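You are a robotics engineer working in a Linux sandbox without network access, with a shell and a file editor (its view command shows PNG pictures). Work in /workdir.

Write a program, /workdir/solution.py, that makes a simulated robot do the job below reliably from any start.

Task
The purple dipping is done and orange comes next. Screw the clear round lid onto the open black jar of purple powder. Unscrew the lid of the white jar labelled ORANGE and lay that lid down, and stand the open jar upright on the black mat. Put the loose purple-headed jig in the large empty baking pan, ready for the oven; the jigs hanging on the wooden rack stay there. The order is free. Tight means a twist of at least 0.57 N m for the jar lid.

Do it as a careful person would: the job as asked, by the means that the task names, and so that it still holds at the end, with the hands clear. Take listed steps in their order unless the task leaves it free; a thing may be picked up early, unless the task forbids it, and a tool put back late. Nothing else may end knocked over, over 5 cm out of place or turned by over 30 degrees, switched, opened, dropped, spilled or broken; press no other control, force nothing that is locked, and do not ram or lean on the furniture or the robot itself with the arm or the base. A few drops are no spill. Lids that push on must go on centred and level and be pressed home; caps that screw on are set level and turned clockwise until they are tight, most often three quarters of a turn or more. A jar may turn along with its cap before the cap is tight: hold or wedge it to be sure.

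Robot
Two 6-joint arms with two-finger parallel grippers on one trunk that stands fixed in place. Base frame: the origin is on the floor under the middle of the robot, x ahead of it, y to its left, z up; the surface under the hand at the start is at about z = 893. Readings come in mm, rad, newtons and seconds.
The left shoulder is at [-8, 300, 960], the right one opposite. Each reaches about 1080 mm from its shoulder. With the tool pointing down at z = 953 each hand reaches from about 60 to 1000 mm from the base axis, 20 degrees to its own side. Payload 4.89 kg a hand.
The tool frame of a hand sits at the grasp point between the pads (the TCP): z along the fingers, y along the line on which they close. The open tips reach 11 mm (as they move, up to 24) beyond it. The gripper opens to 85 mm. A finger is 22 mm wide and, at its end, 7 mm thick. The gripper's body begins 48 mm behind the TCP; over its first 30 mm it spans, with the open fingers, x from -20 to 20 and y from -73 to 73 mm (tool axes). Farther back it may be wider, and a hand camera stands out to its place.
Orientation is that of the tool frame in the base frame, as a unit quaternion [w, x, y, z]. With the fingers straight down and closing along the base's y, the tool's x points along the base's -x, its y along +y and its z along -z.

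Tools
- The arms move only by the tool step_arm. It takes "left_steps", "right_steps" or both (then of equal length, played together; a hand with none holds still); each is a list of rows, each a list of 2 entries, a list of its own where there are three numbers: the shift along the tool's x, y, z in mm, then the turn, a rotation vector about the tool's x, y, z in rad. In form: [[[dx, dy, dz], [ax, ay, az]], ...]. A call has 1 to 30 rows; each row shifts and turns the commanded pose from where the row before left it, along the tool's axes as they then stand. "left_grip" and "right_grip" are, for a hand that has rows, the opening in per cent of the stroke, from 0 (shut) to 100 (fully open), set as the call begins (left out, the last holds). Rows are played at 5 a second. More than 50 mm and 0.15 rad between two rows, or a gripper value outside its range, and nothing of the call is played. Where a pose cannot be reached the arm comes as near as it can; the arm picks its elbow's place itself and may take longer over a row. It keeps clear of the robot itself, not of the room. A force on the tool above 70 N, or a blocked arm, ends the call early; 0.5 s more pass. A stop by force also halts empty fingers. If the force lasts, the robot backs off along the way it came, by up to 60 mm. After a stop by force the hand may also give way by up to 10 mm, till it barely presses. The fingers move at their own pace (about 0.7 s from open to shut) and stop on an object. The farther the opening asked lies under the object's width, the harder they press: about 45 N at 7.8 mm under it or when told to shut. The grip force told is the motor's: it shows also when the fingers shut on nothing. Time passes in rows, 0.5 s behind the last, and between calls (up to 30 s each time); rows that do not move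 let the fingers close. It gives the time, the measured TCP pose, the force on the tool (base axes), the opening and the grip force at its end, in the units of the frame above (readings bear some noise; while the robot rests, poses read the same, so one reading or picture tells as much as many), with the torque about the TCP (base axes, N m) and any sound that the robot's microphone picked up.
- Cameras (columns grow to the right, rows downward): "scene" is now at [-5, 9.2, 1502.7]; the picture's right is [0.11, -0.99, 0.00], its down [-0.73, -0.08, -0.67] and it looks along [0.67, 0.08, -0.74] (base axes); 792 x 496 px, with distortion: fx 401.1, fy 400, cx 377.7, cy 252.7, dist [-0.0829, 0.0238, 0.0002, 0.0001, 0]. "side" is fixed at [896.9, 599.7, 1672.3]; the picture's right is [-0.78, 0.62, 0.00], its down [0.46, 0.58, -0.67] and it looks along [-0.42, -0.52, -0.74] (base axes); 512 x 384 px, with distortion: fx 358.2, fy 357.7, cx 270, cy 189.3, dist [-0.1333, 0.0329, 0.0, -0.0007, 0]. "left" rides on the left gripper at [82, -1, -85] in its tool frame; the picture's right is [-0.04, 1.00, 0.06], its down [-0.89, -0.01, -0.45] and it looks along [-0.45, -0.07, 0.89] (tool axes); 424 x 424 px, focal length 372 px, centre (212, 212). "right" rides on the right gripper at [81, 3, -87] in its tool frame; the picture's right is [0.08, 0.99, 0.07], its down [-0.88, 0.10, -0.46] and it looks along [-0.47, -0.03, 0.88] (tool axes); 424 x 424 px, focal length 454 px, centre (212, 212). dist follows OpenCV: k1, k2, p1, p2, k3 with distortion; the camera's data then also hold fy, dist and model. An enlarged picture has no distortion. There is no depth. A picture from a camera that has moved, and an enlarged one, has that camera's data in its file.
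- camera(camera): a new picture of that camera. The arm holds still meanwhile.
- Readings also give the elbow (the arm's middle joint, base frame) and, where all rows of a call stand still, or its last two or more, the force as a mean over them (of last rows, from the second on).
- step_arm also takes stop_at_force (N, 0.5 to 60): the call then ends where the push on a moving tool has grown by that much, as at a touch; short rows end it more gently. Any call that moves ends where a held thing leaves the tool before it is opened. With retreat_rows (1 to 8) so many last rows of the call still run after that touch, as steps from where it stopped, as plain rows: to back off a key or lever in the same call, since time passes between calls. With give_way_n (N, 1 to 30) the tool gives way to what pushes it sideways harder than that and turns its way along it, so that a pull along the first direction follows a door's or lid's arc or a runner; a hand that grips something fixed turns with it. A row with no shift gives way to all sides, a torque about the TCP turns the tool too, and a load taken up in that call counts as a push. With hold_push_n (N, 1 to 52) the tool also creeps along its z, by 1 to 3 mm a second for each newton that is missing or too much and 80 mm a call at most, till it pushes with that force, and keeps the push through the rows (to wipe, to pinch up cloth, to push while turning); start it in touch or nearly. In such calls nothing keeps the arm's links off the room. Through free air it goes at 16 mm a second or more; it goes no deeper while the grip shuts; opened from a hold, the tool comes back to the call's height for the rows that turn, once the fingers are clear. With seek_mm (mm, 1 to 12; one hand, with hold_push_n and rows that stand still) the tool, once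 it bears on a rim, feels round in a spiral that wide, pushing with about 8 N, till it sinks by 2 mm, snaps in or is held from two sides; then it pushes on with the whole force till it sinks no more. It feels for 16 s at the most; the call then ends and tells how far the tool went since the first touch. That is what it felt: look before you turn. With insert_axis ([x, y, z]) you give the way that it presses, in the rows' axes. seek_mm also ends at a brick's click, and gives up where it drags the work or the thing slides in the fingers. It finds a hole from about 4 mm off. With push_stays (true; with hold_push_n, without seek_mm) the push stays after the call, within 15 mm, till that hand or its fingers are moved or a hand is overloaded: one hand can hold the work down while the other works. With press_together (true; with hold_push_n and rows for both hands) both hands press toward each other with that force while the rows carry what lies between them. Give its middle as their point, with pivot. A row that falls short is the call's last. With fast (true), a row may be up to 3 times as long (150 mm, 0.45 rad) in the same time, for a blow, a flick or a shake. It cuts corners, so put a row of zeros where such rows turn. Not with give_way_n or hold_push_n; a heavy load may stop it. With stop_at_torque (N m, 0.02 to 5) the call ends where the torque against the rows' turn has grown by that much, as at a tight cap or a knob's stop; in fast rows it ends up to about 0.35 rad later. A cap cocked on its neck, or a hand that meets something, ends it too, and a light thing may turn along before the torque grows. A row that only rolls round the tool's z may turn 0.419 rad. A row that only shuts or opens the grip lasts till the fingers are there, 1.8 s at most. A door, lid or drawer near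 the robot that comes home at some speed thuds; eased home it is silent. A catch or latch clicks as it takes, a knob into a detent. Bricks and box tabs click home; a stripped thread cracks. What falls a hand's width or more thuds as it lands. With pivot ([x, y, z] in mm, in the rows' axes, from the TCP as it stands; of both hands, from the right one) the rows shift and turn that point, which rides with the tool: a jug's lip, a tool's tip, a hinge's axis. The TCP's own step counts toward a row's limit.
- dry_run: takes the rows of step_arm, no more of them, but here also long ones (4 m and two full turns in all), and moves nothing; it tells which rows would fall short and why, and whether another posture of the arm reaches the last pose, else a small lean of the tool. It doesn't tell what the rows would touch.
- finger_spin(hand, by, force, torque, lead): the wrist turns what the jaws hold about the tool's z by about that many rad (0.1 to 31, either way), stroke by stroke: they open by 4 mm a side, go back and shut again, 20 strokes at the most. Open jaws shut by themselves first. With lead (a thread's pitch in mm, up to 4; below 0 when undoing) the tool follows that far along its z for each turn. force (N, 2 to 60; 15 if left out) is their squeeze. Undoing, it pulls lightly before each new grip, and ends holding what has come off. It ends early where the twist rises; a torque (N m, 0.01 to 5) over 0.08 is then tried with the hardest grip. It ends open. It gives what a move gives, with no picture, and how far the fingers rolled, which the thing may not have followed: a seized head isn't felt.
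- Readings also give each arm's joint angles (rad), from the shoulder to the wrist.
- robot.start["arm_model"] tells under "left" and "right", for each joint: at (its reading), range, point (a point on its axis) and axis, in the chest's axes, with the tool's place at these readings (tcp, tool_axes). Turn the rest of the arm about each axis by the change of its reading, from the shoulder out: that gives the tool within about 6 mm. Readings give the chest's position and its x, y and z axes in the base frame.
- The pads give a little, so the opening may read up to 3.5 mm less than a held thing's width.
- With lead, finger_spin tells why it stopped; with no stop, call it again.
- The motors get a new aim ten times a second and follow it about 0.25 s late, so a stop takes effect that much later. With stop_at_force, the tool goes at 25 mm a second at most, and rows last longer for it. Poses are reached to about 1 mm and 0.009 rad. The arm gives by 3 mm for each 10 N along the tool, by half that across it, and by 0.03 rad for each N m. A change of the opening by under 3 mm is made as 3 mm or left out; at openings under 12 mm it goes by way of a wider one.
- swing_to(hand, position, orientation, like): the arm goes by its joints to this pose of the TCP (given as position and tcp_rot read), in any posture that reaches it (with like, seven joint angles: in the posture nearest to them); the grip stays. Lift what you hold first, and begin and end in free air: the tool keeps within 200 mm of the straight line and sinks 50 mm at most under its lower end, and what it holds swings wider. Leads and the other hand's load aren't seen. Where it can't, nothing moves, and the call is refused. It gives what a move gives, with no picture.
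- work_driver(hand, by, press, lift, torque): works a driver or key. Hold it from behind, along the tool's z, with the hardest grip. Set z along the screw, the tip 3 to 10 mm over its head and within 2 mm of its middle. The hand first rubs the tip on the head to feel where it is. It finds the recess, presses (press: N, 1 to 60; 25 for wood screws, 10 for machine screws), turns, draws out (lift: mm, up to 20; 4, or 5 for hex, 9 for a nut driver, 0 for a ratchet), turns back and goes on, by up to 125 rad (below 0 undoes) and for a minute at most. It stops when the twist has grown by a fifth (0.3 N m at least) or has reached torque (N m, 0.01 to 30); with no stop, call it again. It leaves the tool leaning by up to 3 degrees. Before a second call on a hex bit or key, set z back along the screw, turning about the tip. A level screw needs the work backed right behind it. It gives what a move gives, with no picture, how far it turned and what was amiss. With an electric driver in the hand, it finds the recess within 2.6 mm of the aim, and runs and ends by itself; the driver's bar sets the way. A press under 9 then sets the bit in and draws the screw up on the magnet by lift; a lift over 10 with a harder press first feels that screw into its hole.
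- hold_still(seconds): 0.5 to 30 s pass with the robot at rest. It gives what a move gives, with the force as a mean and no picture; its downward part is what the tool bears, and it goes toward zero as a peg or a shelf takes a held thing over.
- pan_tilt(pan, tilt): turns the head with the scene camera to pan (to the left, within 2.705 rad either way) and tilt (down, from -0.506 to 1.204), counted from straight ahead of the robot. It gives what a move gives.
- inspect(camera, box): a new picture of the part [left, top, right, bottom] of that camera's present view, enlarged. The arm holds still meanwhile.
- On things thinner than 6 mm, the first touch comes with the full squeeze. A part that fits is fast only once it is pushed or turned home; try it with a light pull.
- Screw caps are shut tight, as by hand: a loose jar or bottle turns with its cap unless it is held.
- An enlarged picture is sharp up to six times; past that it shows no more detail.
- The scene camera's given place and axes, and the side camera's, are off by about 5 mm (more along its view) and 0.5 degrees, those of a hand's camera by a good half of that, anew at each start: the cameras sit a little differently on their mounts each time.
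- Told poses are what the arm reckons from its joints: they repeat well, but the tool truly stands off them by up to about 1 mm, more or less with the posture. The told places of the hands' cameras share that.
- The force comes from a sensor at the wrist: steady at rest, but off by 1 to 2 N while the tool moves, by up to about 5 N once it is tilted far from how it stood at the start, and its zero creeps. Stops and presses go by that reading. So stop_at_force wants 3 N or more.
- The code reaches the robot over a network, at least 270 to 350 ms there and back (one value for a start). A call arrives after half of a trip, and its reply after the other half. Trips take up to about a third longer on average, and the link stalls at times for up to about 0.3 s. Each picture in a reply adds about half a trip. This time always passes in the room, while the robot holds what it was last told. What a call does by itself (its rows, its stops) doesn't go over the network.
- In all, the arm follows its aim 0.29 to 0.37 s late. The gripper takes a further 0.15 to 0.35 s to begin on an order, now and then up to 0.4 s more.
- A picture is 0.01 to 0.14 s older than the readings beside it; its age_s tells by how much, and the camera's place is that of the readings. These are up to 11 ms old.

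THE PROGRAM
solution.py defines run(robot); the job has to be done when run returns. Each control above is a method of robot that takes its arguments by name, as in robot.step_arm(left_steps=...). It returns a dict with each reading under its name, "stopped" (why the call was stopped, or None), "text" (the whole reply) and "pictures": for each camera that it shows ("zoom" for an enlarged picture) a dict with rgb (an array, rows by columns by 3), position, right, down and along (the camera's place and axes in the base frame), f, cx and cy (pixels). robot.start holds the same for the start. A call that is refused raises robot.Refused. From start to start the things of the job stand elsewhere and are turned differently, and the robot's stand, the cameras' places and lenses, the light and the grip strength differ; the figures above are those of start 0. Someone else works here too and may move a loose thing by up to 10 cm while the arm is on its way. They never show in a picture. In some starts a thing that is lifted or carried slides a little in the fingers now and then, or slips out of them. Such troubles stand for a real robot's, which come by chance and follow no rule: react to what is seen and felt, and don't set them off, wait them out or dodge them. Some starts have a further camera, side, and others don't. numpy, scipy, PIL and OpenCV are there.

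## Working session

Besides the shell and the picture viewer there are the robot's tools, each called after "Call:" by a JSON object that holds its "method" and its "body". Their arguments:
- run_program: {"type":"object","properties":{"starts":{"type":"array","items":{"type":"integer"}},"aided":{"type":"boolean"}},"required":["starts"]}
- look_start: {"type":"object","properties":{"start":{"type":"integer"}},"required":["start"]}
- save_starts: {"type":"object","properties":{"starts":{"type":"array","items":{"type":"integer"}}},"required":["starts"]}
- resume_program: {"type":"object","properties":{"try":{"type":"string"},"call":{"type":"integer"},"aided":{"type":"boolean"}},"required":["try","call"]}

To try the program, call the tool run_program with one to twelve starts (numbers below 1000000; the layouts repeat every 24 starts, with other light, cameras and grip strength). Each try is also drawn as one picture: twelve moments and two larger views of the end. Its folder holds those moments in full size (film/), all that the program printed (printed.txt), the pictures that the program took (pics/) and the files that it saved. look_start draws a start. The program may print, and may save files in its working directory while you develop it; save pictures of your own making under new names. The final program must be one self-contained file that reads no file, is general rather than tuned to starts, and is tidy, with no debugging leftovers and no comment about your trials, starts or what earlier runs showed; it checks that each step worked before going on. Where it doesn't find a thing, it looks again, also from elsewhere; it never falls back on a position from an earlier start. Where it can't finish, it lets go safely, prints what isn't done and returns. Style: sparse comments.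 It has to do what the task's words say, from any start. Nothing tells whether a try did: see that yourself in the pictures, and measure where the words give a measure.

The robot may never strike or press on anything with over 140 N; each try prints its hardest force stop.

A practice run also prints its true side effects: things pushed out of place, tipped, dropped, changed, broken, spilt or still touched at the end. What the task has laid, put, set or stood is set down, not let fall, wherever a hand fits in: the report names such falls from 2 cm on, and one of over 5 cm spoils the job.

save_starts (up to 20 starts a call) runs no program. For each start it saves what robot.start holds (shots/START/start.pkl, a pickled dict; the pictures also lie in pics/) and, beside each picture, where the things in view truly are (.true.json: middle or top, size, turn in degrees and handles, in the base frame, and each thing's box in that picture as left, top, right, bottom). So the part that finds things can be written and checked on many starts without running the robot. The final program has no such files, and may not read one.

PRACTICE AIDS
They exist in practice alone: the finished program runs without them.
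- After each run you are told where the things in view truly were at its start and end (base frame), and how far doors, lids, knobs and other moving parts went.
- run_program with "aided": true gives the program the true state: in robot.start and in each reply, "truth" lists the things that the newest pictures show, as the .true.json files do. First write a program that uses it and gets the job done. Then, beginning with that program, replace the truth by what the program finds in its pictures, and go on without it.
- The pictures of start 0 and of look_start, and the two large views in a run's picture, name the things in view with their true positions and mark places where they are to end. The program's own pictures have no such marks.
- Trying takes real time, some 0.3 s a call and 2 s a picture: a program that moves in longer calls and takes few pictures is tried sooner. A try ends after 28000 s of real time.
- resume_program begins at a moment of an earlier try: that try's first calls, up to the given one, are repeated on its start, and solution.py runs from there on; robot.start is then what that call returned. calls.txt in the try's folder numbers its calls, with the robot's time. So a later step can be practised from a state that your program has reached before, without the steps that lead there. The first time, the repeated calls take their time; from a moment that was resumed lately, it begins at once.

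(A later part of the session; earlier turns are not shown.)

View /workdir/view/a.png

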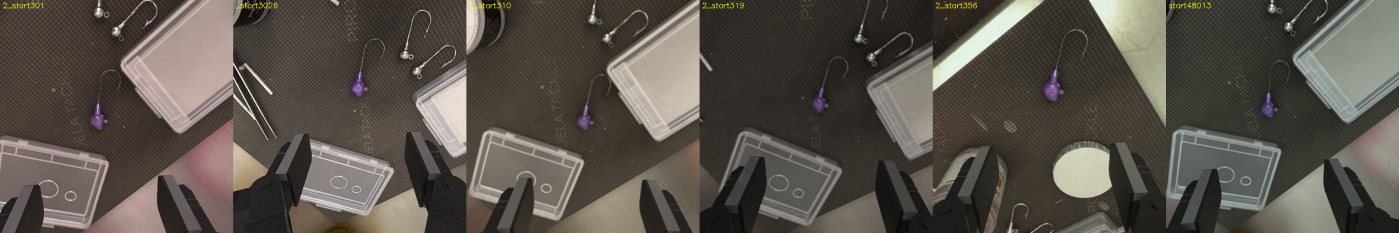

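Call:
{"method": "run_program", "body": {"starts": [517,1244,2326,3770,4900,15006,27009,39012,51015,63017,75021,87023]}}

```text
start 517: the program ran to its end; ended at 1092 s after 524 calls; force stops 0; side effects: none; picture: runs/023_start517/film.png
truly, at the start (base frame, mm): powder paint jar middle [609.0, -56.0, 922.0], turned 45.0 degrees; powder paint jar middle [719.0, -268.0, 920.0], turned 176.0 degrees; black bench mat top [677.0, 14.0, 891.0], turned -174.0 degrees; freshly painted jig middle [789.0, -197.0, 893.0], turned -173.0 degrees; baking pan middle [572.0, 394.0, 896.0], turned 99.0 degrees; tweezers leg middle [602.0, -175.0, 896.0], turned to -0.0 degrees (shut 0.0, open 4.0); long tweezers middle [610.0, -166.0, 895.0], turned 10.0 degrees; jar lid middle [719.0, -268.0, 949.0], turned 176.0 degrees; jar lid middle [569.0, 60.0, 896.0], turned -174.0 degrees; spare masking pin middle [638.0, -148.0, 892.0], turned -90.0 degrees; spare masking pin middle [624.0, -112.0, 892.0], turned -87.0 degrees; spare masking pin middle [594.0, -14.0, 892.0], turned -66.0 degrees; ball jig middle [668.0, 39.0, 894.0], turned -130.0 degrees; bench mat middle [677.0, 12.0, 889.0], turned -173.0 degrees; ball jig middle [699.0, 45.0, 894.0], turned -168.0 degrees; left oven door middle [852.0, -422.0, 1059.0], turned to 0.0 degrees (shut 0.0, open 105.0)
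truly, at the end (base frame, mm): powder paint jar middle [606.0, -57.0, 922.0], turned 45.0 degrees; powder paint jar middle [613.0, 128.0, 922.0], turned 176.0 degrees; black bench mat top [677.0, 13.0, 891.0], turned -174.0 degrees; freshly painted jig middle [554.0, 358.0, 896.0], turned -179.0 degrees; baking pan middle [572.0, 394.0, 896.0], turned 99.0 degrees; fan switch middle [427.0, 665.0, 798.0], turned to -0.0 degrees (shut 0.0, open 50.0); locking forceps middle [590.0, 646.0, 890.0], turned -126.0 degrees; forceps handle middle [616.0, 646.0, 890.0], turned to -0.0 degrees (shut 0.0, open 30.0)
truly, parts that move: tweezers leg turns from 0 (shut) to 4 (open) degrees: -0 at the start, -0 to -0 on the way, -0 at the end; left oven door turns from 0 (shut) to 105 (open) degrees: 0 at the start, 0 to 0 on the way, 0 at the end; fan switch turns from 0 (shut) to 50 (open) degrees: -0 at the start, -0 to -0 on the way, -0 at the end; flat parts box lid turns from 0 (shut) to 150 (open) degrees: -0 at the start, -0 to -0 on the way, -0 at the end; forceps handle turns from 0 (shut) to 30 (open) degrees: -0 at the start, -0 to -0 on the way, -0 at the end; foam-lined jig box lid turns from 0 (shut) to 150 (open) degrees: -0 at the start, -0 to -0 on the way, -0 at the end
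Setback in shut_purple_jar: the right hand closed to 33 mm
Setback in shut_purple_jar: a thing is not where it was seen
Setback in shut_purple_jar: a thing is not where it was seen
Setback in shut_purple_jar: the thing did not come to rest on the bench
Setback in shut_purple_jar: the lid did not go over the neck
Setback in shut_purple_jar: the lid did not go over the neck
Not done: screwing the clear lid onto the purple jar.
Done: unscrewing the orange jar's lid and laying it down.
Done: standing the open orange jar on the mat.
Done: putting the jig in the baking pan.

start 1244: the program ran to its end; ended at 522 s after 213 calls; force stops 0; side effects: none; picture: runs/023_start1244/film.png
truly, at the start (base frame, mm): powder paint jar middle [519.0, -113.0, 1060.0], turned 138.0 degrees; powder paint jar middle [642.0, -353.0, 1057.0], turned -170.0 degrees; black bench mat top [661.0, -26.0, 1025.0], turned 178.0 degrees; freshly painted jig middle [744.0, -281.0, 1027.0], turned 178.0 degrees; baking pan middle [612.0, 488.0, 1031.0], turned 174.0 degrees; tweezers leg middle [559.0, -241.0, 1030.0], turned to -0.0 degrees (shut 0.0, open 4.0); long tweezers middle [572.0, -237.0, 1030.0], turned -24.0 degrees; spare masking pin middle [592.0, -200.0, 1026.0], turned -98.0 degrees; spare masking pin middle [582.0, -157.0, 1026.0], turned -95.0 degrees; jar lid middle [548.0, 42.0, 1030.0], turned 178.0 degrees; jar lid middle [642.0, -353.0, 1090.0], turned -170.0 degrees; spare masking pin middle [564.0, -43.0, 1026.0], turned -74.0 degrees; bench mat middle [661.0, -28.0, 1023.0], turned 179.0 degrees; ball jig middle [655.0, 3.0, 1028.0], turned -138.0 degrees; flat parts box lid middle [753.0, -185.0, 1043.0], turned to -0.0 degrees (shut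 0.0, open 150.0); flat parts box middle [751.0, -182.0, 1031.0], turned -148.0 degrees
truly, at the end (base frame, mm): powder paint jar middle [519.0, -114.0, 1060.0], turned 138.0 degrees; powder paint jar middle [592.0, 48.0, 1060.0], turned -168.0 degrees; black bench mat top [661.0, -26.0, 1025.0], turned 178.0 degrees; freshly painted jig middle [601.0, 480.0, 1031.0], turned 170.0 degrees; baking pan middle [612.0, 488.0, 1031.0], turned 174.0 degrees; tweezers leg middle [559.0, -241.0, 1030.0], turned to -0.0 degrees (shut 0.0, open 4.0); long tweezers middle [572.0, -237.0, 1030.0], turned -24.0 degrees; jar lid middle [519.0, -114.0, 1093.0], turned -92.0 degrees; jig with eyes middle [691.0, -639.0, 1418.0], turned 149.0 degrees; wooden jig rack middle [604.0, -775.0, 1307.0], turned -121.0 degrees
truly, parts that move: tweezers leg turns from 0 (shut) to 4 (open) degrees: -0 at the start, -0 to -0 on the way, -0 at the end; flat parts box lid turns from 0 (shut) to 150 (open) degrees: -0 at the start, -0 to -0 on the way, -0 at the end; foam-lined jig box lid turns from 0 (shut) to 150 (open) degrees: -0 at the start, -0 to -0 on the way, -0 at the end; left oven door turns from 0 (shut) to 105 (open) degrees: 0 at the start, 0 to 0 on the way, 0 at the end; forceps handle turns from 0 (shut) to 30 (open) degrees: -0 at the start, -0 to -0 on the way, -0 at the end
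The purple jar is shut with 0.82 N m.
Done: screwing the clear lid onto the purple jar.
Done: unscrewing the orange jar's lid and laying it down.
Done: standing the open orange jar on the mat.
Done: putting the jig in the baking pan.

start 2326: the program ran to its end; ended at 544 s after 216 calls; force stops 0; side effects: none; picture: runs/023_start2326/film.png
truly, at the start (base frame, mm): powder paint jar middle [630.0, -51.0, 887.0], turned -135.0 degrees; powder paint jar middle [683.0, -250.0, 885.0], turned -179.0 degrees; black bench mat top [685.0, 19.0, 857.0], turned -178.0 degrees; freshly painted jig middle [779.0, -190.0, 859.0], turned -177.0 degrees; baking pan middle [635.0, 383.0, 862.0], turned 88.0 degrees; jar lid middle [683.0, -250.0, 913.0], turned -179.0 degrees; tweezers leg middle [601.0, -157.0, 861.0], turned to -0.0 degrees (shut 0.0, open 4.0); long tweezers middle [609.0, -149.0, 861.0], turned 6.0 degrees; spare masking pin middle [637.0, -134.0, 858.0], turned -94.0 degrees; jar lid middle [584.0, 71.0, 862.0], turned -178.0 degrees; spare masking pin middle [626.0, -98.0, 858.0], turned -91.0 degrees; spare masking pin middle [603.0, -1.0, 858.0], turned -70.0 degrees; ball jig middle [678.0, 44.0, 859.0], turned -134.0 degrees; ball jig middle [708.0, 48.0, 859.0], turned -172.0 degrees; bench mat middle [685.0, 18.0, 855.0], turned -177.0 degrees; foam-lined jig box lid middle [762.0, 69.0, 877.0], turned to -0.0 degrees (shut 0.0, open 150.0)
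truly, at the end (base frame, mm): powder paint jar middle [632.0, -50.0, 887.0], turned -135.0 degrees; powder paint jar middle [635.0, 140.0, 887.0], turned -179.0 degrees; black bench mat top [687.0, 20.0, 857.0], turned -178.0 degrees; freshly painted jig middle [631.0, 390.0, 866.0], turned 153.0 degrees; baking pan middle [635.0, 383.0, 862.0], turned 88.0 degrees; forceps handle middle [604.0, 544.0, 856.0], turned to -0.0 degrees (shut 0.0, open 30.0); extinguisher strap middle [497.0, -785.0, 1100.0], turned to 0.0 degrees (shut 0.0, open 110.0); locking forceps middle [588.0, 564.0, 856.0], turned -177.0 degrees; jig with eyes middle [700.0, -602.0, 1187.0], turned 153.0 degrees; jig with eyes middle [677.0, -647.0, 1187.0], turned 153.0 degrees; wooden jig rack middle [681.0, -627.0, 1094.0], turned -117.0 degrees; jig with eyes middle [748.0, -505.0, 1187.0], turned 153.0 degrees; fire extinguisher middle [479.0, -822.0, 1093.0], turned -178.0 degrees; fan switch middle [488.0, 662.0, 767.0], turned to -0.0 degrees (shut 0.0, open 50.0)
truly, parts that move: tweezers leg turns from 0 (shut) to 4 (open) degrees: -0 at the start, -0 to -0 on the way, -0 at the end; foam-lined jig box lid turns from 0 (shut) to 150 (open) degrees: -0 at the start, -0 to -0 on the way, -0 at the end; left oven door turns from 0 (shut) to 105 (open) degrees: 0 at the start, 0 to 0 on the way, 0 at the end; flat parts box lid turns from 0 (shut) to 150 (open) degrees: -0 at the start, -0 to -0 on the way, -0 at the end; extinguisher strap turns from 0 (shut) to 110 (open) degrees: 0 at the start, 0 to 0 on the way, 0 at the end; forceps handle turns from 0 (shut) to 30 (open) degrees: -0 at the start, -0 to -0 on the way, -0 at the end; fan switch turns from 0 (shut) to 50 (open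) degrees: -0 at the start, -0 to -0 on the way, -0 at the end
The purple jar is shut with 0.85 N m.
Done: screwing the clear lid onto the purple jar.
Done: unscrewing the orange jar's lid and laying it down.
Done: standing the open orange jar on the mat.
Done: putting the jig in the baking pan.

start 3770: the program ran to its end; ended at 499 s after 207 calls; force stops 0; side effects: none; picture: runs/023_start3770/film.png
truly, at the start (base frame, mm): powder paint jar middle [579.0, -95.0, 986.0], turned 154.0 degrees; powder paint jar middle [685.0, -306.0, 983.0], turned 175.0 degrees; black bench mat top [716.0, -21.0, 952.0], turned 179.0 degrees; freshly painted jig middle [797.0, -263.0, 954.0], turned 179.0 degrees; baking pan middle [608.0, 405.0, 958.0], turned 74.0 degrees; jar lid middle [607.0, 43.0, 958.0], turned 179.0 degrees; jar lid middle [685.0, -306.0, 1015.0], turned 175.0 degrees; spare masking pin middle [624.0, -38.0, 953.0], turned -74.0 degrees; tweezers leg middle [621.0, -159.0, 957.0], turned to -0.0 degrees (shut 0.0, open 4.0); long tweezers middle [633.0, -156.0, 957.0], turned -25.0 degrees; spare masking pin middle [652.0, -187.0, 953.0], turned -98.0 degrees; spare masking pin middle [642.0, -147.0, 953.0], turned -95.0 degrees; ball jig middle [710.0, 7.0, 955.0], turned -137.0 degrees; bench mat middle [716.0, -22.0, 951.0], turned 179.0 degrees; ball jig middle [743.0, 9.0, 955.0], turned -176.0 degrees; jig with eyes middle [751.0, -604.0, 1321.0], turned 150.0 degrees
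truly, at the end (base frame, mm): powder paint jar middle [579.0, -94.0, 986.0], turned 153.0 degrees; powder paint jar middle [632.0, 23.0, 986.0], turned 175.0 degrees; black bench mat top [717.0, -21.0, 952.0], turned 179.0 degrees; freshly painted jig middle [604.0, 394.0, 958.0], turned 172.0 degrees; baking pan middle [608.0, 405.0, 958.0], turned 74.0 degrees
truly, parts that move: tweezers leg turns from 0 (shut) to 4 (open) degrees: -0 at the start, -0 to -0 on the way, -0 at the end; left oven door turns from 0 (shut) to 105 (open) degrees: 0 at the start, 0 to 0 on the way, 0 at the end; flat parts box lid turns from 0 (shut) to 150 (open) degrees: -0 at the start, -0 to -0 on the way, -0 at the end; foam-lined jig box lid turns from 0 (shut) to 150 (open) degrees: -0 at the start, -0 to -0 on the way, -0 at the end; forceps handle turns from 0 (shut) to 30 (open) degrees: -0 at the start, -0 to -0 on the way, -0 at the end
The purple jar is shut with 0.80 N m.
Done: screwing the clear lid onto the purple jar.
Done: unscrewing the orange jar's lid and laying it down.
Done: standing the open orange jar on the mat.
Done: putting the jig in the baking pan.

start 4900: the program ran to its end; ended at 537 s after 221 calls; force stops 0; side effects: none; picture: runs/023_start4900/film.png
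truly, at the start (base frame, mm): powder paint jar middle [620.0, 225.0, 1043.0], turned 62.0 degrees; powder paint jar middle [697.0, -279.0, 1040.0], turned -169.0 degrees; black bench mat top [667.0, 28.0, 1008.0], turned -175.0 degrees; freshly painted jig middle [778.0, -210.0, 1010.0], turned -174.0 degrees; baking pan middle [570.0, 392.0, 1014.0], turned 14.0 degrees; jar lid middle [548.0, 81.0, 1013.0], turned -175.0 degrees; long tweezers middle [621.0, -177.0, 1013.0], turned 19.0 degrees; tweezers leg middle [613.0, -188.0, 1013.0], turned to -0.0 degrees (shut 0.0, open 4.0); spare masking pin middle [606.0, -109.0, 1009.0], turned -88.0 degrees; spare masking pin middle [620.0, -149.0, 1009.0], turned -91.0 degrees; spare masking pin middle [574.0, 0.0, 1009.0], turned -67.0 degrees; jar lid middle [697.0, -279.0, 1072.0], turned -169.0 degrees; ball jig middle [657.0, 56.0, 1011.0], turned -131.0 degrees
truly, at the end (base frame, mm): powder paint jar middle [621.0, 224.0, 1043.0], turned 60.0 degrees; powder paint jar middle [553.0, -68.0, 1043.0], turned -169.0 degrees; black bench mat top [667.0, 28.0, 1008.0], turned -175.0 degrees; freshly painted jig middle [563.0, 387.0, 1014.0], turned -176.0 degrees; baking pan middle [570.0, 392.0, 1014.0], turned 14.0 degrees; forceps handle middle [552.0, 678.0, 1007.0], turned to -0.0 degrees (shut 0.0, open 30.0); locking forceps middle [532.0, 700.0, 1007.0], turned -176.0 degrees; jar lid middle [621.0, 224.0, 1075.0], turned -87.0 degrees
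truly, parts that move: tweezers leg turns from 0 (shut) to 4 (open) degrees: -0 at the start, -0 to -0 on the way, -0 at the end; forceps handle turns from 0 (shut) to 30 (open) degrees: -0 at the start, -0 to -0 on the way, -0 at the end; flat parts box lid turns from 0 (shut) to 150 (open) degrees: -0 at the start, -0 to -0 on the way, -0 at the end; foam-lined jig box lid turns from 0 (shut) to 150 (open) degrees: -0 at the start, -0 to -0 on the way, -0 at the end; left oven door turns from 0 (shut) to 105 (open) degrees: 0 at the start, 0 to 0 on the way, 0 at the end
The purple jar is shut with 1.03 N m.
Done: screwing the clear lid onto the purple jar.
Done: unscrewing the orange jar's lid and laying it down.
Done: standing the open orange jar on the mat.
Done: putting the jig in the baking pan.

start 15006: the program ran to its end; ended at 841 s after 399 calls; force stops 0; side effects: jar purple was pushed out of place; picture: runs/023_start15006/film.png
truly, at the start (base frame, mm): powder paint jar middle [598.0, 161.0, 786.0], turned 92.0 degrees; powder paint jar middle [698.0, -222.0, 784.0], turned -167.0 degrees; black bench mat top [652.0, 37.0, 756.0], turned -174.0 degrees; freshly painted jig middle [759.0, -167.0, 758.0], turned -173.0 degrees; baking pan middle [538.0, 401.0, 760.0], turned -83.0 degrees; jar lid middle [698.0, -222.0, 812.0], turned -167.0 degrees; tweezers leg middle [580.0, -144.0, 760.0], turned to -0.0 degrees (shut 0.0, open 4.0); long tweezers middle [588.0, -135.0, 759.0], turned 10.0 degrees; jar lid middle [548.0, 81.0, 760.0], turned -174.0 degrees; spare masking pin middle [614.0, -118.0, 757.0], turned -90.0 degrees; foam-lined jig box lid middle [725.0, 90.0, 775.0], turned to -0.0 degrees (shut 0.0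, open 150.0); hard foam pad middle [725.0, 94.0, 764.0], turned -173.0 degrees; foam-lined jig box middle [723.0, 111.0, 763.0], turned -173.0 degrees; ball jig middle [643.0, 61.0, 758.0], turned -130.0 degrees; spare masking pin middle [601.0, -84.0, 757.0], turned -88.0 degrees; ball jig middle [673.0, 66.0, 758.0], turned -168.0 degrees
truly, at the end (base frame, mm): powder paint jar middle [561.0, 248.0, 784.0], turned -39.0 degrees; powder paint jar middle [546.0, -85.0, 786.0], turned -168.0 degrees; black bench mat top [652.0, 37.0, 756.0], turned -174.0 degrees; freshly painted jig middle [530.0, 402.0, 760.0], turned 176.0 degrees; baking pan middle [538.0, 401.0, 760.0], turned -83.0 degrees; forceps handle middle [552.0, 613.0, 755.0], turned to -0.0 degrees (shut 0.0, open 30.0); locking forceps middle [536.0, 632.0, 755.0], turned -176.0 degrees; jar lid middle [561.0, 248.0, 814.0], turned 54.0 degrees; extinguisher strap middle [520.0, -774.0, 972.0], turned to 0.0 degrees (shut 0.0, open 110.0); jig with eyes middle [708.0, -578.0, 1047.0], turned 157.0 degrees; jig with eyes middle [689.0, -625.0, 1047.0], turned 157.0 degrees; fan switch middle [414.0, 660.0, 676.0], turned to -0.0 degrees (shut 0.0, open 50.0); wooden jig rack middle [692.0, -604.0, 967.0], turned -113.0 degrees; jig with eyes middle [750.0, -478.0, 1047.0], turned 157.0 degrees; fire extinguisher middle [504.0, -811.0, 965.0], turned -174.0 degrees
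truly, parts that move: tweezers leg turns from 0 (shut) to 4 (open) degrees: -0 at the start, -0 to -0 on the way, -0 at the end; foam-lined jig box lid turns from 0 (shut) to 150 (open) degrees: -0 at the start, -0 to -0 on the way, -0 at the end; left oven door turns from 0 (shut) to 105 (open) degrees: 0 at the start, 0 to 0 on the way, 0 at the end; flat parts box lid turns from 0 (shut) to 150 (open) degrees: -0 at the start, -0 to -0 on the way, -0 at the end; forceps handle turns from 0 (shut) to 30 (open) degrees: -0 at the start, -0 to -0 on the way, -0 at the end; extinguisher strap turns from 0 (shut) to 110 (open) degrees: 0 at the start, 0 to 0 on the way, 0 at the end; fan switch turns from 0 (shut) to 50 (open) degrees: -0 at the start, -0 to -0 on the way, -0 at the end; torch gas knob turns from 0 (shut) to 180 (open) degrees: 0 at the start, 0 to 0 on the way, 0 at the end
Setback in shut_purple_jar: stopped in row 9 (right hand): the force on the tool changed by as much as was asked; the commanded pose now lies on the row's line, as far along as the tool got
Setback in shut_purple_jar: the purple jar is not in sight
Setback in shut_purple_jar: the purple jar is not in sight
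Setback in shut_purple_jar: the purple jar is not in sight
Setback in shut_purple_jar: the purple jar is not in sight
Setback in shut_purple_jar: the purple jar is not in sight
Not done: screwing the clear lid onto the purple jar.
Setback in open_orange_jar: stopped in row 2 (left hand): the force on the tool changed by as much as was asked; the commanded pose now lies on the row's line, as far along as the tool got
Setback in open_orange_jar: there is no room to hold the jar
Setback in open_orange_jar: stopped in row 3 (left hand): the force on the tool changed by as much as was asked; the commanded pose now lies on the row's line, as far along as the tool got
Done: unscrewing the orange jar's lid and laying it down.
Done: standing the open orange jar on the mat.
Done: putting the jig in the baking pan.

start 27009: the program ran to its end; ended at 532 s after 223 calls; force stops 0; side effects: none; picture: runs/023_start27009/film.png
truly, at the start (base frame, mm): powder paint jar middle [631.0, -65.0, 885.0], turned -27.0 degrees; powder paint jar middle [671.0, -320.0, 882.0], turned -162.0 degrees; black bench mat top [685.0, -11.0, 851.0], turned -180.0 degrees; freshly painted jig middle [781.0, -250.0, 853.0], turned -179.0 degrees; baking pan middle [613.0, 407.0, 856.0], turned 73.0 degrees; jar lid middle [575.0, 50.0, 856.0], turned -180.0 degrees; jar lid middle [671.0, -320.0, 914.0], turned -162.0 degrees; spare masking pin middle [593.0, -31.0, 852.0], turned -72.0 degrees; ball jig middle [678.0, 17.0, 854.0], turned -136.0 degrees; ball jig middle [712.0, 20.0, 854.0], turned -174.0 degrees; bench mat middle [685.0, -13.0, 849.0], turned -179.0 degrees; spare masking pin middle [625.0, -180.0, 852.0], turned -96.0 degrees; foam-lined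 jig box lid middle [773.0, 40.0, 871.0], turned to -0.0 degrees (shut 0.0, open 150.0); tweezers leg middle [629.0, -160.0, 855.0], turned to -0.0 degrees (shut 0.0, open 4.0); long tweezers middle [636.0, -150.0, 855.0], turned 19.0 degrees; spare masking pin middle [614.0, -140.0, 852.0], turned -93.0 degrees
truly, at the end (base frame, mm): powder paint jar middle [633.0, -65.0, 885.0], turned -27.0 degrees; powder paint jar middle [640.0, 77.0, 885.0], turned -162.0 degrees; black bench mat top [687.0, -11.0, 851.0], turned -180.0 degrees; freshly painted jig middle [602.0, 415.0, 856.0], turned 164.0 degrees; baking pan middle [613.0, 407.0, 856.0], turned 73.0 degrees; jig with eyes middle [735.0, -596.0, 1175.0], turned 151.0 degrees; jig with eyes middle [677.0, -702.0, 1175.0], turned 151.0 degrees
truly, parts that move: foam-lined jig box lid turns from 0 (shut) to 150 (open) degrees: -0 at the start, -0 to -0 on the way, -0 at the end; tweezers leg turns from 0 (shut) to 4 (open) degrees: -0 at the start, -0 to -0 on the way, -0 at the end; left oven door turns from 0 (shut) to 105 (open) degrees: 0 at the start, 0 to 0 on the way, 0 at the end; flat parts box lid turns from 0 (shut) to 150 (open) degrees: -0 at the start, -0 to -0 on the way, -0 at the end; forceps handle turns from 0 (shut) to 30 (open) degrees: -0 at the start, -0 to -0 on the way, -0 at the end
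The purple jar is shut with 1.01 N m.
Done: screwing the clear lid onto the purple jar.
Done: unscrewing the orange jar's lid and laying it down.
Done: standing the open orange jar on the mat.
Done: putting the jig in the baking pan.

start 39012: the program ran to its end; ended at 529 s after 217 calls; force stops 0; side effects: none; picture: runs/023_start39012/film.png
truly, at the start (base frame, mm): powder paint jar middle [508.0, -27.0, 846.0], turned -40.0 degrees; powder paint jar middle [641.0, -226.0, 842.0], turned 176.0 degrees; black bench mat top [619.0, 28.0, 813.0], turned -174.0 degrees; freshly painted jig middle [729.0, -185.0, 815.0], turned -174.0 degrees; baking pan middle [504.0, 394.0, 818.0], turned -164.0 degrees; jar lid middle [641.0, -226.0, 872.0], turned 176.0 degrees; jig with eyes middle [715.0, -509.0, 1126.0], turned 157.0 degrees; tweezers leg middle [543.0, -158.0, 817.0], turned to -0.0 degrees (shut 0.0, open 4.0); long tweezers middle [550.0, -150.0, 817.0], turned 10.0 degrees; spare masking pin middle [578.0, -133.0, 814.0], turned -91.0 degrees; left oven door middle [788.0, -408.0, 968.0], turned to 0.0 degrees (shut 0.0, open 105.0); spare masking pin middle [564.0, -97.0, 814.0], turned -88.0 degrees; jar lid middle [511.0, 76.0, 818.0], turned -174.0 degrees; foam-lined jig box lid middle [695.0, 84.0, 833.0], turned to -0.0 degrees (shut 0.0, open 150.0); hard foam pad middle [695.0, 88.0, 821.0], turned -174.0 degrees; foam-lined jig box middle [693.0, 105.0, 821.0], turned -174.0 degrees
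truly, at the end (base frame, mm): powder paint jar middle [507.0, -28.0, 846.0], turned -41.0 degrees; powder paint jar middle [568.0, 159.0, 845.0], turned 176.0 degrees; black bench mat top [619.0, 28.0, 813.0], turned -174.0 degrees; freshly painted jig middle [498.0, 388.0, 818.0], turned -177.0 degrees; baking pan middle [505.0, 394.0, 818.0], turned -164.0 degrees; forceps handle middle [492.0, 614.0, 812.0], turned to -0.0 degrees (shut 0.0, open 30.0); locking forceps middle [487.0, 640.0, 812.0], turned 153.0 degrees; jig with eyes middle [671.0, -612.0, 1126.0], turned 157.0 degrees; jig with eyes middle [715.0, -509.0, 1126.0], turned 157.0 degrees; jig with eyes middle [650.0, -660.0, 1126.0], turned 157.0 degrees; wooden jig rack middle [654.0, -639.0, 1039.0], turned -113.0 degrees; extinguisher strap middle [473.0, -814.0, 1045.0], turned to 0.0 degrees (shut 0.0, open 110.0); fan switch middle [376.0, 680.0, 727.0], turned to -0.0 degrees (shut 0.0, open 50.0); tweezers leg middle [543.0, -158.0, 817.0], turned to -0.0 degrees (shut 0.0, open 4.0); long tweezers middle [550.0, -150.0, 817.0], turned 10.0 degrees
truly, parts that move: tweezers leg turns from 0 (shut) to 4 (open) degrees: -0 at the start, -0 to -0 on the way, -0 at the end; left oven door turns from 0 (shut) to 105 (open) degrees: 0 at the start, 0 to 0 on the way, 0 at the end; foam-lined jig box lid turns from 0 (shut) to 150 (open) degrees: -0 at the start, -0 to -0 on the way, -0 at the end; forceps handle turns from 0 (shut) to 30 (open) degrees: -0 at the start, -0 to -0 on the way, -0 at the end; flat parts box lid turns from 0 (shut) to 150 (open) degrees: -0 at the start, -0 to -0 on the way, -0 at the end; extinguisher strap turns from 0 (shut) to 110 (open) degrees: 0 at the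 start, 0 to 0 on the way, 0 at the end; fan switch turns from 0 (shut) to 50 (open) degrees: -0 at the start, -0 to -0 on the way, -0 at the end
The purple jar is shut with 0.96 N m.
Done: screwing the clear lid onto the purple jar.
Done: unscrewing the orange jar's lid and laying it down.
Done: standing the open orange jar on the mat.
Done: putting the jig in the baking pan.

start 51015: the program ran to its end; ended at 518 s after 220 calls; force stops 0; side effects: none; picture: runs/023_start51015/film.png
truly, at the start (base frame, mm): powder paint jar middle [670.0, 54.0, 986.0], turned 47.0 degrees; powder paint jar middle [689.0, -366.0, 983.0], turned -172.0 degrees; black bench mat top [695.0, -72.0, 952.0], turned 175.0 degrees; freshly painted jig middle [772.0, -318.0, 954.0], turned 176.0 degrees; baking pan middle [670.0, 350.0, 958.0], turned 93.0 degrees; long tweezers middle [605.0, -277.0, 957.0], turned -4.0 degrees; tweezers leg middle [594.0, -285.0, 957.0], turned to -0.0 degrees (shut 0.0, open 4.0); spare masking pin middle [612.0, -195.0, 953.0], turned -98.0 degrees; spare masking pin middle [620.0, -236.0, 953.0], turned -101.0 degrees; spare masking pin middle [600.0, -84.0, 953.0], turned -77.0 degrees; jar lid middle [689.0, -366.0, 1015.0], turned -172.0 degrees; jar lid middle [588.0, -1.0, 957.0], turned 175.0 degrees; bench mat middle [695.0, -73.0, 950.0], turned 176.0 degrees; ball jig middle [690.0, -43.0, 955.0], turned -141.0 degrees
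truly, at the end (base frame, mm): powder paint jar middle [669.0, 54.0, 986.0], turned 46.0 degrees; powder paint jar middle [568.0, -144.0, 986.0], turned -172.0 degrees; black bench mat top [695.0, -72.0, 952.0], turned 175.0 degrees; freshly painted jig middle [663.0, 346.0, 957.0], turned 172.0 degrees; baking pan middle [670.0, 350.0, 958.0], turned 93.0 degrees; tweezers leg middle [594.0, -285.0, 957.0], turned to -0.0 degrees (shut 0.0, open 4.0); long tweezers middle [605.0, -277.0, 957.0], turned -4.0 degrees; jig with eyes middle [695.0, -665.0, 1320.0], turned 147.0 degrees
truly, parts that move: tweezers leg turns from 0 (shut) to 4 (open) degrees: -0 at the start, -0 to -0 on the way, -0 at the end; flat parts box lid turns from 0 (shut) to 150 (open) degrees: -0 at the start, -0 to -0 on the way, -0 at the end; foam-lined jig box lid turns from 0 (shut) to 150 (open) degrees: -0 at the start, -0 to -0 on the way, -0 at the end; left oven door turns from 0 (shut) to 105 (open) degrees: 0 at the start, 0 to 0 on the way, 0 at the end; forceps handle turns from 0 (shut) to 30 (open) degrees: -0 at the start, -0 to -0 on the way, -0 at the end
The purple jar is shut with 1.02 N m.
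Done: screwing the clear lid onto the purple jar.
Done: unscrewing the orange jar's lid and laying it down.
Done: standing the open orange jar on the mat.
Done: putting the jig in the baking pan.

start 63017: the program ran to its end; ended at 463 s after 206 calls; force stops 0; side effects: none; picture: runs/023_start63017/film.png
truly, at the start (base frame, mm): powder paint jar middle [518.0, -59.0, 860.0], turned 171.0 degrees; powder paint jar middle [645.0, -276.0, 857.0], turned 178.0 degrees; black bench mat top [641.0, 14.0, 828.0], turned -176.0 degrees; freshly painted jig middle [747.0, -206.0, 830.0], turned -176.0 degrees; baking pan middle [538.0, 372.0, 832.0], turned 99.0 degrees; jar lid middle [645.0, -276.0, 887.0], turned 178.0 degrees; left oven door middle [801.0, -434.0, 985.0], turned to 0.0 degrees (shut 0.0, open 105.0); jig with eyes middle [724.0, -534.0, 1144.0], turned 155.0 degrees; jar lid middle [532.0, 64.0, 833.0], turned -176.0 degrees; tweezers leg middle [558.0, -174.0, 832.0], turned to -0.0 degrees (shut 0.0, open 4.0); long tweezers middle [566.0, -165.0, 832.0], turned 8.0 degrees; spare masking pin middle [595.0, -149.0, 829.0], turned -92.0 degrees; foam-lined jig box lid middle [720.0, 68.0, 848.0], turned to -0.0 degrees (shut 0.0, open 150.0); hard foam pad middle [719.0, 73.0, 836.0], turned -175.0 degrees; foam-lined jig box middle [718.0, 89.0, 835.0], turned -175.0 degrees; ball jig middle [632.0, 39.0, 830.0], turned -132.0 degrees
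truly, at the end (base frame, mm): powder paint jar middle [518.0, -59.0, 860.0], turned 172.0 degrees; powder paint jar middle [568.0, 56.0, 860.0], turned 178.0 degrees; black bench mat top [640.0, 14.0, 828.0], turned -176.0 degrees; freshly painted jig middle [521.0, 360.0, 832.0], turned -178.0 degrees; baking pan middle [538.0, 372.0, 832.0], turned 99.0 degrees; forceps handle middle [606.0, 569.0, 827.0], turned to -0.0 degrees (shut 0.0, open 30.0); jig with eyes middle [676.0, -637.0, 1144.0], turned 155.0 degrees; jig with eyes middle [724.0, -534.0, 1144.0], turned 155.0 degrees; locking forceps middle [611.0, 595.0, 827.0], turned 131.0 degrees; jig with eyes middle [654.0, -686.0, 1144.0], turned 155.0 degrees; wooden jig rack middle [658.0, -665.0, 1056.0], turned -115.0 degrees; fan switch middle [412.0, 681.0, 741.0], turned to -0.0 degrees (shut 0.0, open 50.0); tweezers leg middle [558.0, -174.0, 832.0], turned to -0.0 degrees (shut 0.0, open 4.0); long tweezers middle [566.0, -165.0, 832.0], turned 8.0 degrees
truly, parts that move: left oven door turns from 0 (shut) to 105 (open) degrees: 0 at the start, 0 to 0 on the way, 0 at the end; tweezers leg turns from 0 (shut) to 4 (open) degrees: -0 at the start, -0 to -0 on the way, -0 at the end; foam-lined jig box lid turns from 0 (shut) to 150 (open) degrees: -0 at the start, -0 to -0 on the way, -0 at the end; flat parts box lid turns from 0 (shut) to 150 (open) degrees: -0 at the start, -0 to -0 on the way, -0 at the end; forceps handle turns from 0 (shut) to 30 (open) degrees: -0 at the start, -0 to -0 on the way, -0 at the end; fan switch turns from 0 (shut) to 50 (open) degrees: -0 at the start, -0 to -0 on the way, -0 at the end
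The purple jar is shut with 0.86 N m.
Done: screwing the clear lid onto the purple jar.
Done: unscrewing the orange jar's lid and laying it down.
Done: standing the open orange jar on the mat.
Done: putting the jig in the baking pan.

start 75021: the program ran to its end; ended at 494 s after 211 calls; force stops 0; side effects: none; picture: runs/023_start75021/film.png
truly, at the start (base frame, mm): powder paint jar middle [510.0, -154.0, 1025.0], turned -28.0 degrees; powder paint jar middle [631.0, -381.0, 1023.0], turned -168.0 degrees; black bench mat top [660.0, -80.0, 991.0], turned 178.0 degrees; freshly painted jig middle [740.0, -328.0, 993.0], turned 178.0 degrees; baking pan middle [552.0, 347.0, 997.0], turned 79.0 degrees; jar lid middle [550.0, -13.0, 996.0], turned 178.0 degrees; spare masking pin middle [566.0, -96.0, 992.0], turned -74.0 degrees; ball jig middle [654.0, -51.0, 994.0], turned -138.0 degrees; bench mat middle [660.0, -81.0, 989.0], turned 179.0 degrees; ball jig middle [689.0, -50.0, 994.0], turned -176.0 degrees; spare masking pin middle [584.0, -207.0, 992.0], turned -96.0 degrees; long tweezers middle [577.0, -270.0, 996.0], turned 13.0 degrees; tweezers leg middle [569.0, -280.0, 996.0], turned to -0.0 degrees (shut 0.0, open 4.0); spare masking pin middle [593.0, -248.0, 992.0], turned -98.0 degrees; foam-lined jig box lid middle [751.0, -31.0, 1015.0], turned to -0.0 degrees (shut 0.0, open 150.0); jar lid middle [631.0, -381.0, 1055.0], turned -168.0 degrees
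truly, at the end (base frame, mm): powder paint jar middle [509.0, -154.0, 1025.0], turned -28.0 degrees; powder paint jar middle [578.0, -33.0, 1025.0], turned -169.0 degrees; black bench mat top [660.0, -80.0, 991.0], turned 178.0 degrees; freshly painted jig middle [547.0, 350.0, 996.0], turned 173.0 degrees; baking pan middle [552.0, 348.0, 997.0], turned 79.0 degrees; jar lid middle [509.0, -154.0, 1057.0], turned -92.0 degrees; tweezers leg middle [569.0, -280.0, 996.0], turned to -0.0 degrees (shut 0.0, open 4.0); long tweezers middle [577.0, -270.0, 996.0], turned 13.0 degrees; locking forceps middle [614.0, 571.0, 990.0], turned -154.0 degrees; forceps handle middle [639.0, 558.0, 990.0], turned to -0.0 degrees (shut 0.0, open 30.0); jig with eyes middle [689.0, -676.0, 1371.0], turned 149.0 degrees
truly, parts that move: tweezers leg turns from 0 (shut) to 4 (open) degrees: -0 at the start, -0 to -0 on the way, -0 at the end; foam-lined jig box lid turns from 0 (shut) to 150 (open) degrees: -0 at the start, -0 to -0 on the way, -0 at the end; forceps handle turns from 0 (shut) to 30 (open) degrees: -0 at the start, -0 to -0 on the way, -0 at the end; flat parts box lid turns from 0 (shut) to 150 (open) degrees: -0 at the start, -0 to -0 on the way, -0 at the end; left oven door turns from 0 (shut) to 105 (open) degrees: 0 at the start, 0 to 0 on the way, 0 at the end
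The purple jar is shut with 0.83 N m.
Done: screwing the clear lid onto the purple jar.
Done: unscrewing the orange jar's lid and laying it down.
Done: standing the open orange jar on the mat.
Done: putting the jig in the baking pan.

start 87023: the program ran to its end; ended at 485 s after 208 calls; force stops 0; side effects: none; picture: runs/023_start87023/film.png
truly, at the start (base frame, mm): powder paint jar middle [483.0, -176.0, 917.0], turned -49.0 degrees; powder paint jar middle [579.0, -415.0, 914.0], turned 160.0 degrees; black bench mat top [637.0, -123.0, 882.0], turned 173.0 degrees; freshly painted jig middle [705.0, -380.0, 884.0], turned 174.0 degrees; baking pan middle [590.0, 319.0, 887.0], turned -56.0 degrees; jar lid middle [579.0, -415.0, 947.0], turned 160.0 degrees; jar lid middle [531.0, -46.0, 888.0], turned 173.0 degrees; tweezers leg middle [518.0, -316.0, 887.0], turned to -0.0 degrees (shut 0.0, open 4.0); long tweezers middle [529.0, -312.0, 887.0], turned -18.0 degrees; spare masking pin middle [554.0, -288.0, 883.0], turned -103.0 degrees; spare masking pin middle [548.0, -245.0, 883.0], turned -101.0 degrees; spare masking pin middle [540.0, -131.0, 883.0], turned -79.0 degrees; ball jig middle [633.0, -93.0, 885.0], turned -143.0 degrees; bench mat middle [636.0, -124.0, 880.0], turned 174.0 degrees; ball jig middle [668.0, -95.0, 885.0], turned 179.0 degrees; flat parts box lid middle [713.0, -287.0, 899.0], turned to -0.0 degrees (shut 0.0, open 150.0)
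truly, at the end (base frame, mm): powder paint jar middle [483.0, -177.0, 917.0], turned -48.0 degrees; powder paint jar middle [561.0, -69.0, 917.0], turned 160.0 degrees; black bench mat top [636.0, -123.0, 882.0], turned 173.0 degrees; freshly painted jig middle [594.0, 313.0, 887.0], turned 168.0 degrees; baking pan middle [590.0, 319.0, 887.0], turned -56.0 degrees; tweezers leg middle [518.0, -316.0, 887.0], turned to -0.0 degrees (shut 0.0, open 4.0); long tweezers middle [529.0, -312.0, 887.0], turned -18.0 degrees; jar lid middle [483.0, -177.0, 950.0], turned -97.0 degrees; spare masking pin middle [554.0, -288.0, 883.0], turned -103.0 degrees; spare masking pin middle [548.0, -245.0, 883.0], turned -101.0 degrees
truly, parts that move: tweezers leg turns from 0 (shut) to 4 (open) degrees: -0 at the start, -0 to -0 on the way, -0 at the end; flat parts box lid turns from 0 (shut) to 150 (open) degrees: -0 at the start, -0 to -0 on the way, -0 at the end; fan switch turns from 0 (shut) to 50 (open) degrees: -0 at the start, -0 to -0 on the way, -0 at the end; foam-lined jig box lid turns from 0 (shut) to 150 (open) degrees: -0 at the start, -0 to -0 on the way, -0 at the end; left oven door turns from 0 (shut) to 105 (open) degrees: 0 at the start, 0 to 0 on the way, 0 at the end; forceps handle turns from 0 (shut) to 30 (open) degrees: -0 at the start, -0 to -0 on the way, -0 at the end
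The purple jar is shut with 0.81 N m.
Done: screwing the clear lid onto the purple jar.
Done: unscrewing the orange jar's lid and laying it down.
Done: standing the open orange jar on the mat.
Done: putting the jig in the baking pan.
```

```bash
cd /workdir && ls && ls -d */ && ls tries 2>/dev/null | tail -30; wc -l src/*.py solution.py
```

```text
build.sh
dev
pics
runs
shots
solution.py
src
start0
view
dev/
pics/
runs/
shots/
src/
start0/
view/
   183 src/1_base.py
   180 src/2_vision.py
   165 src/3_arm.py
   274 src/4_job.py
   347 src/5_steps.py
  1149 solution.py
  2298 total
```

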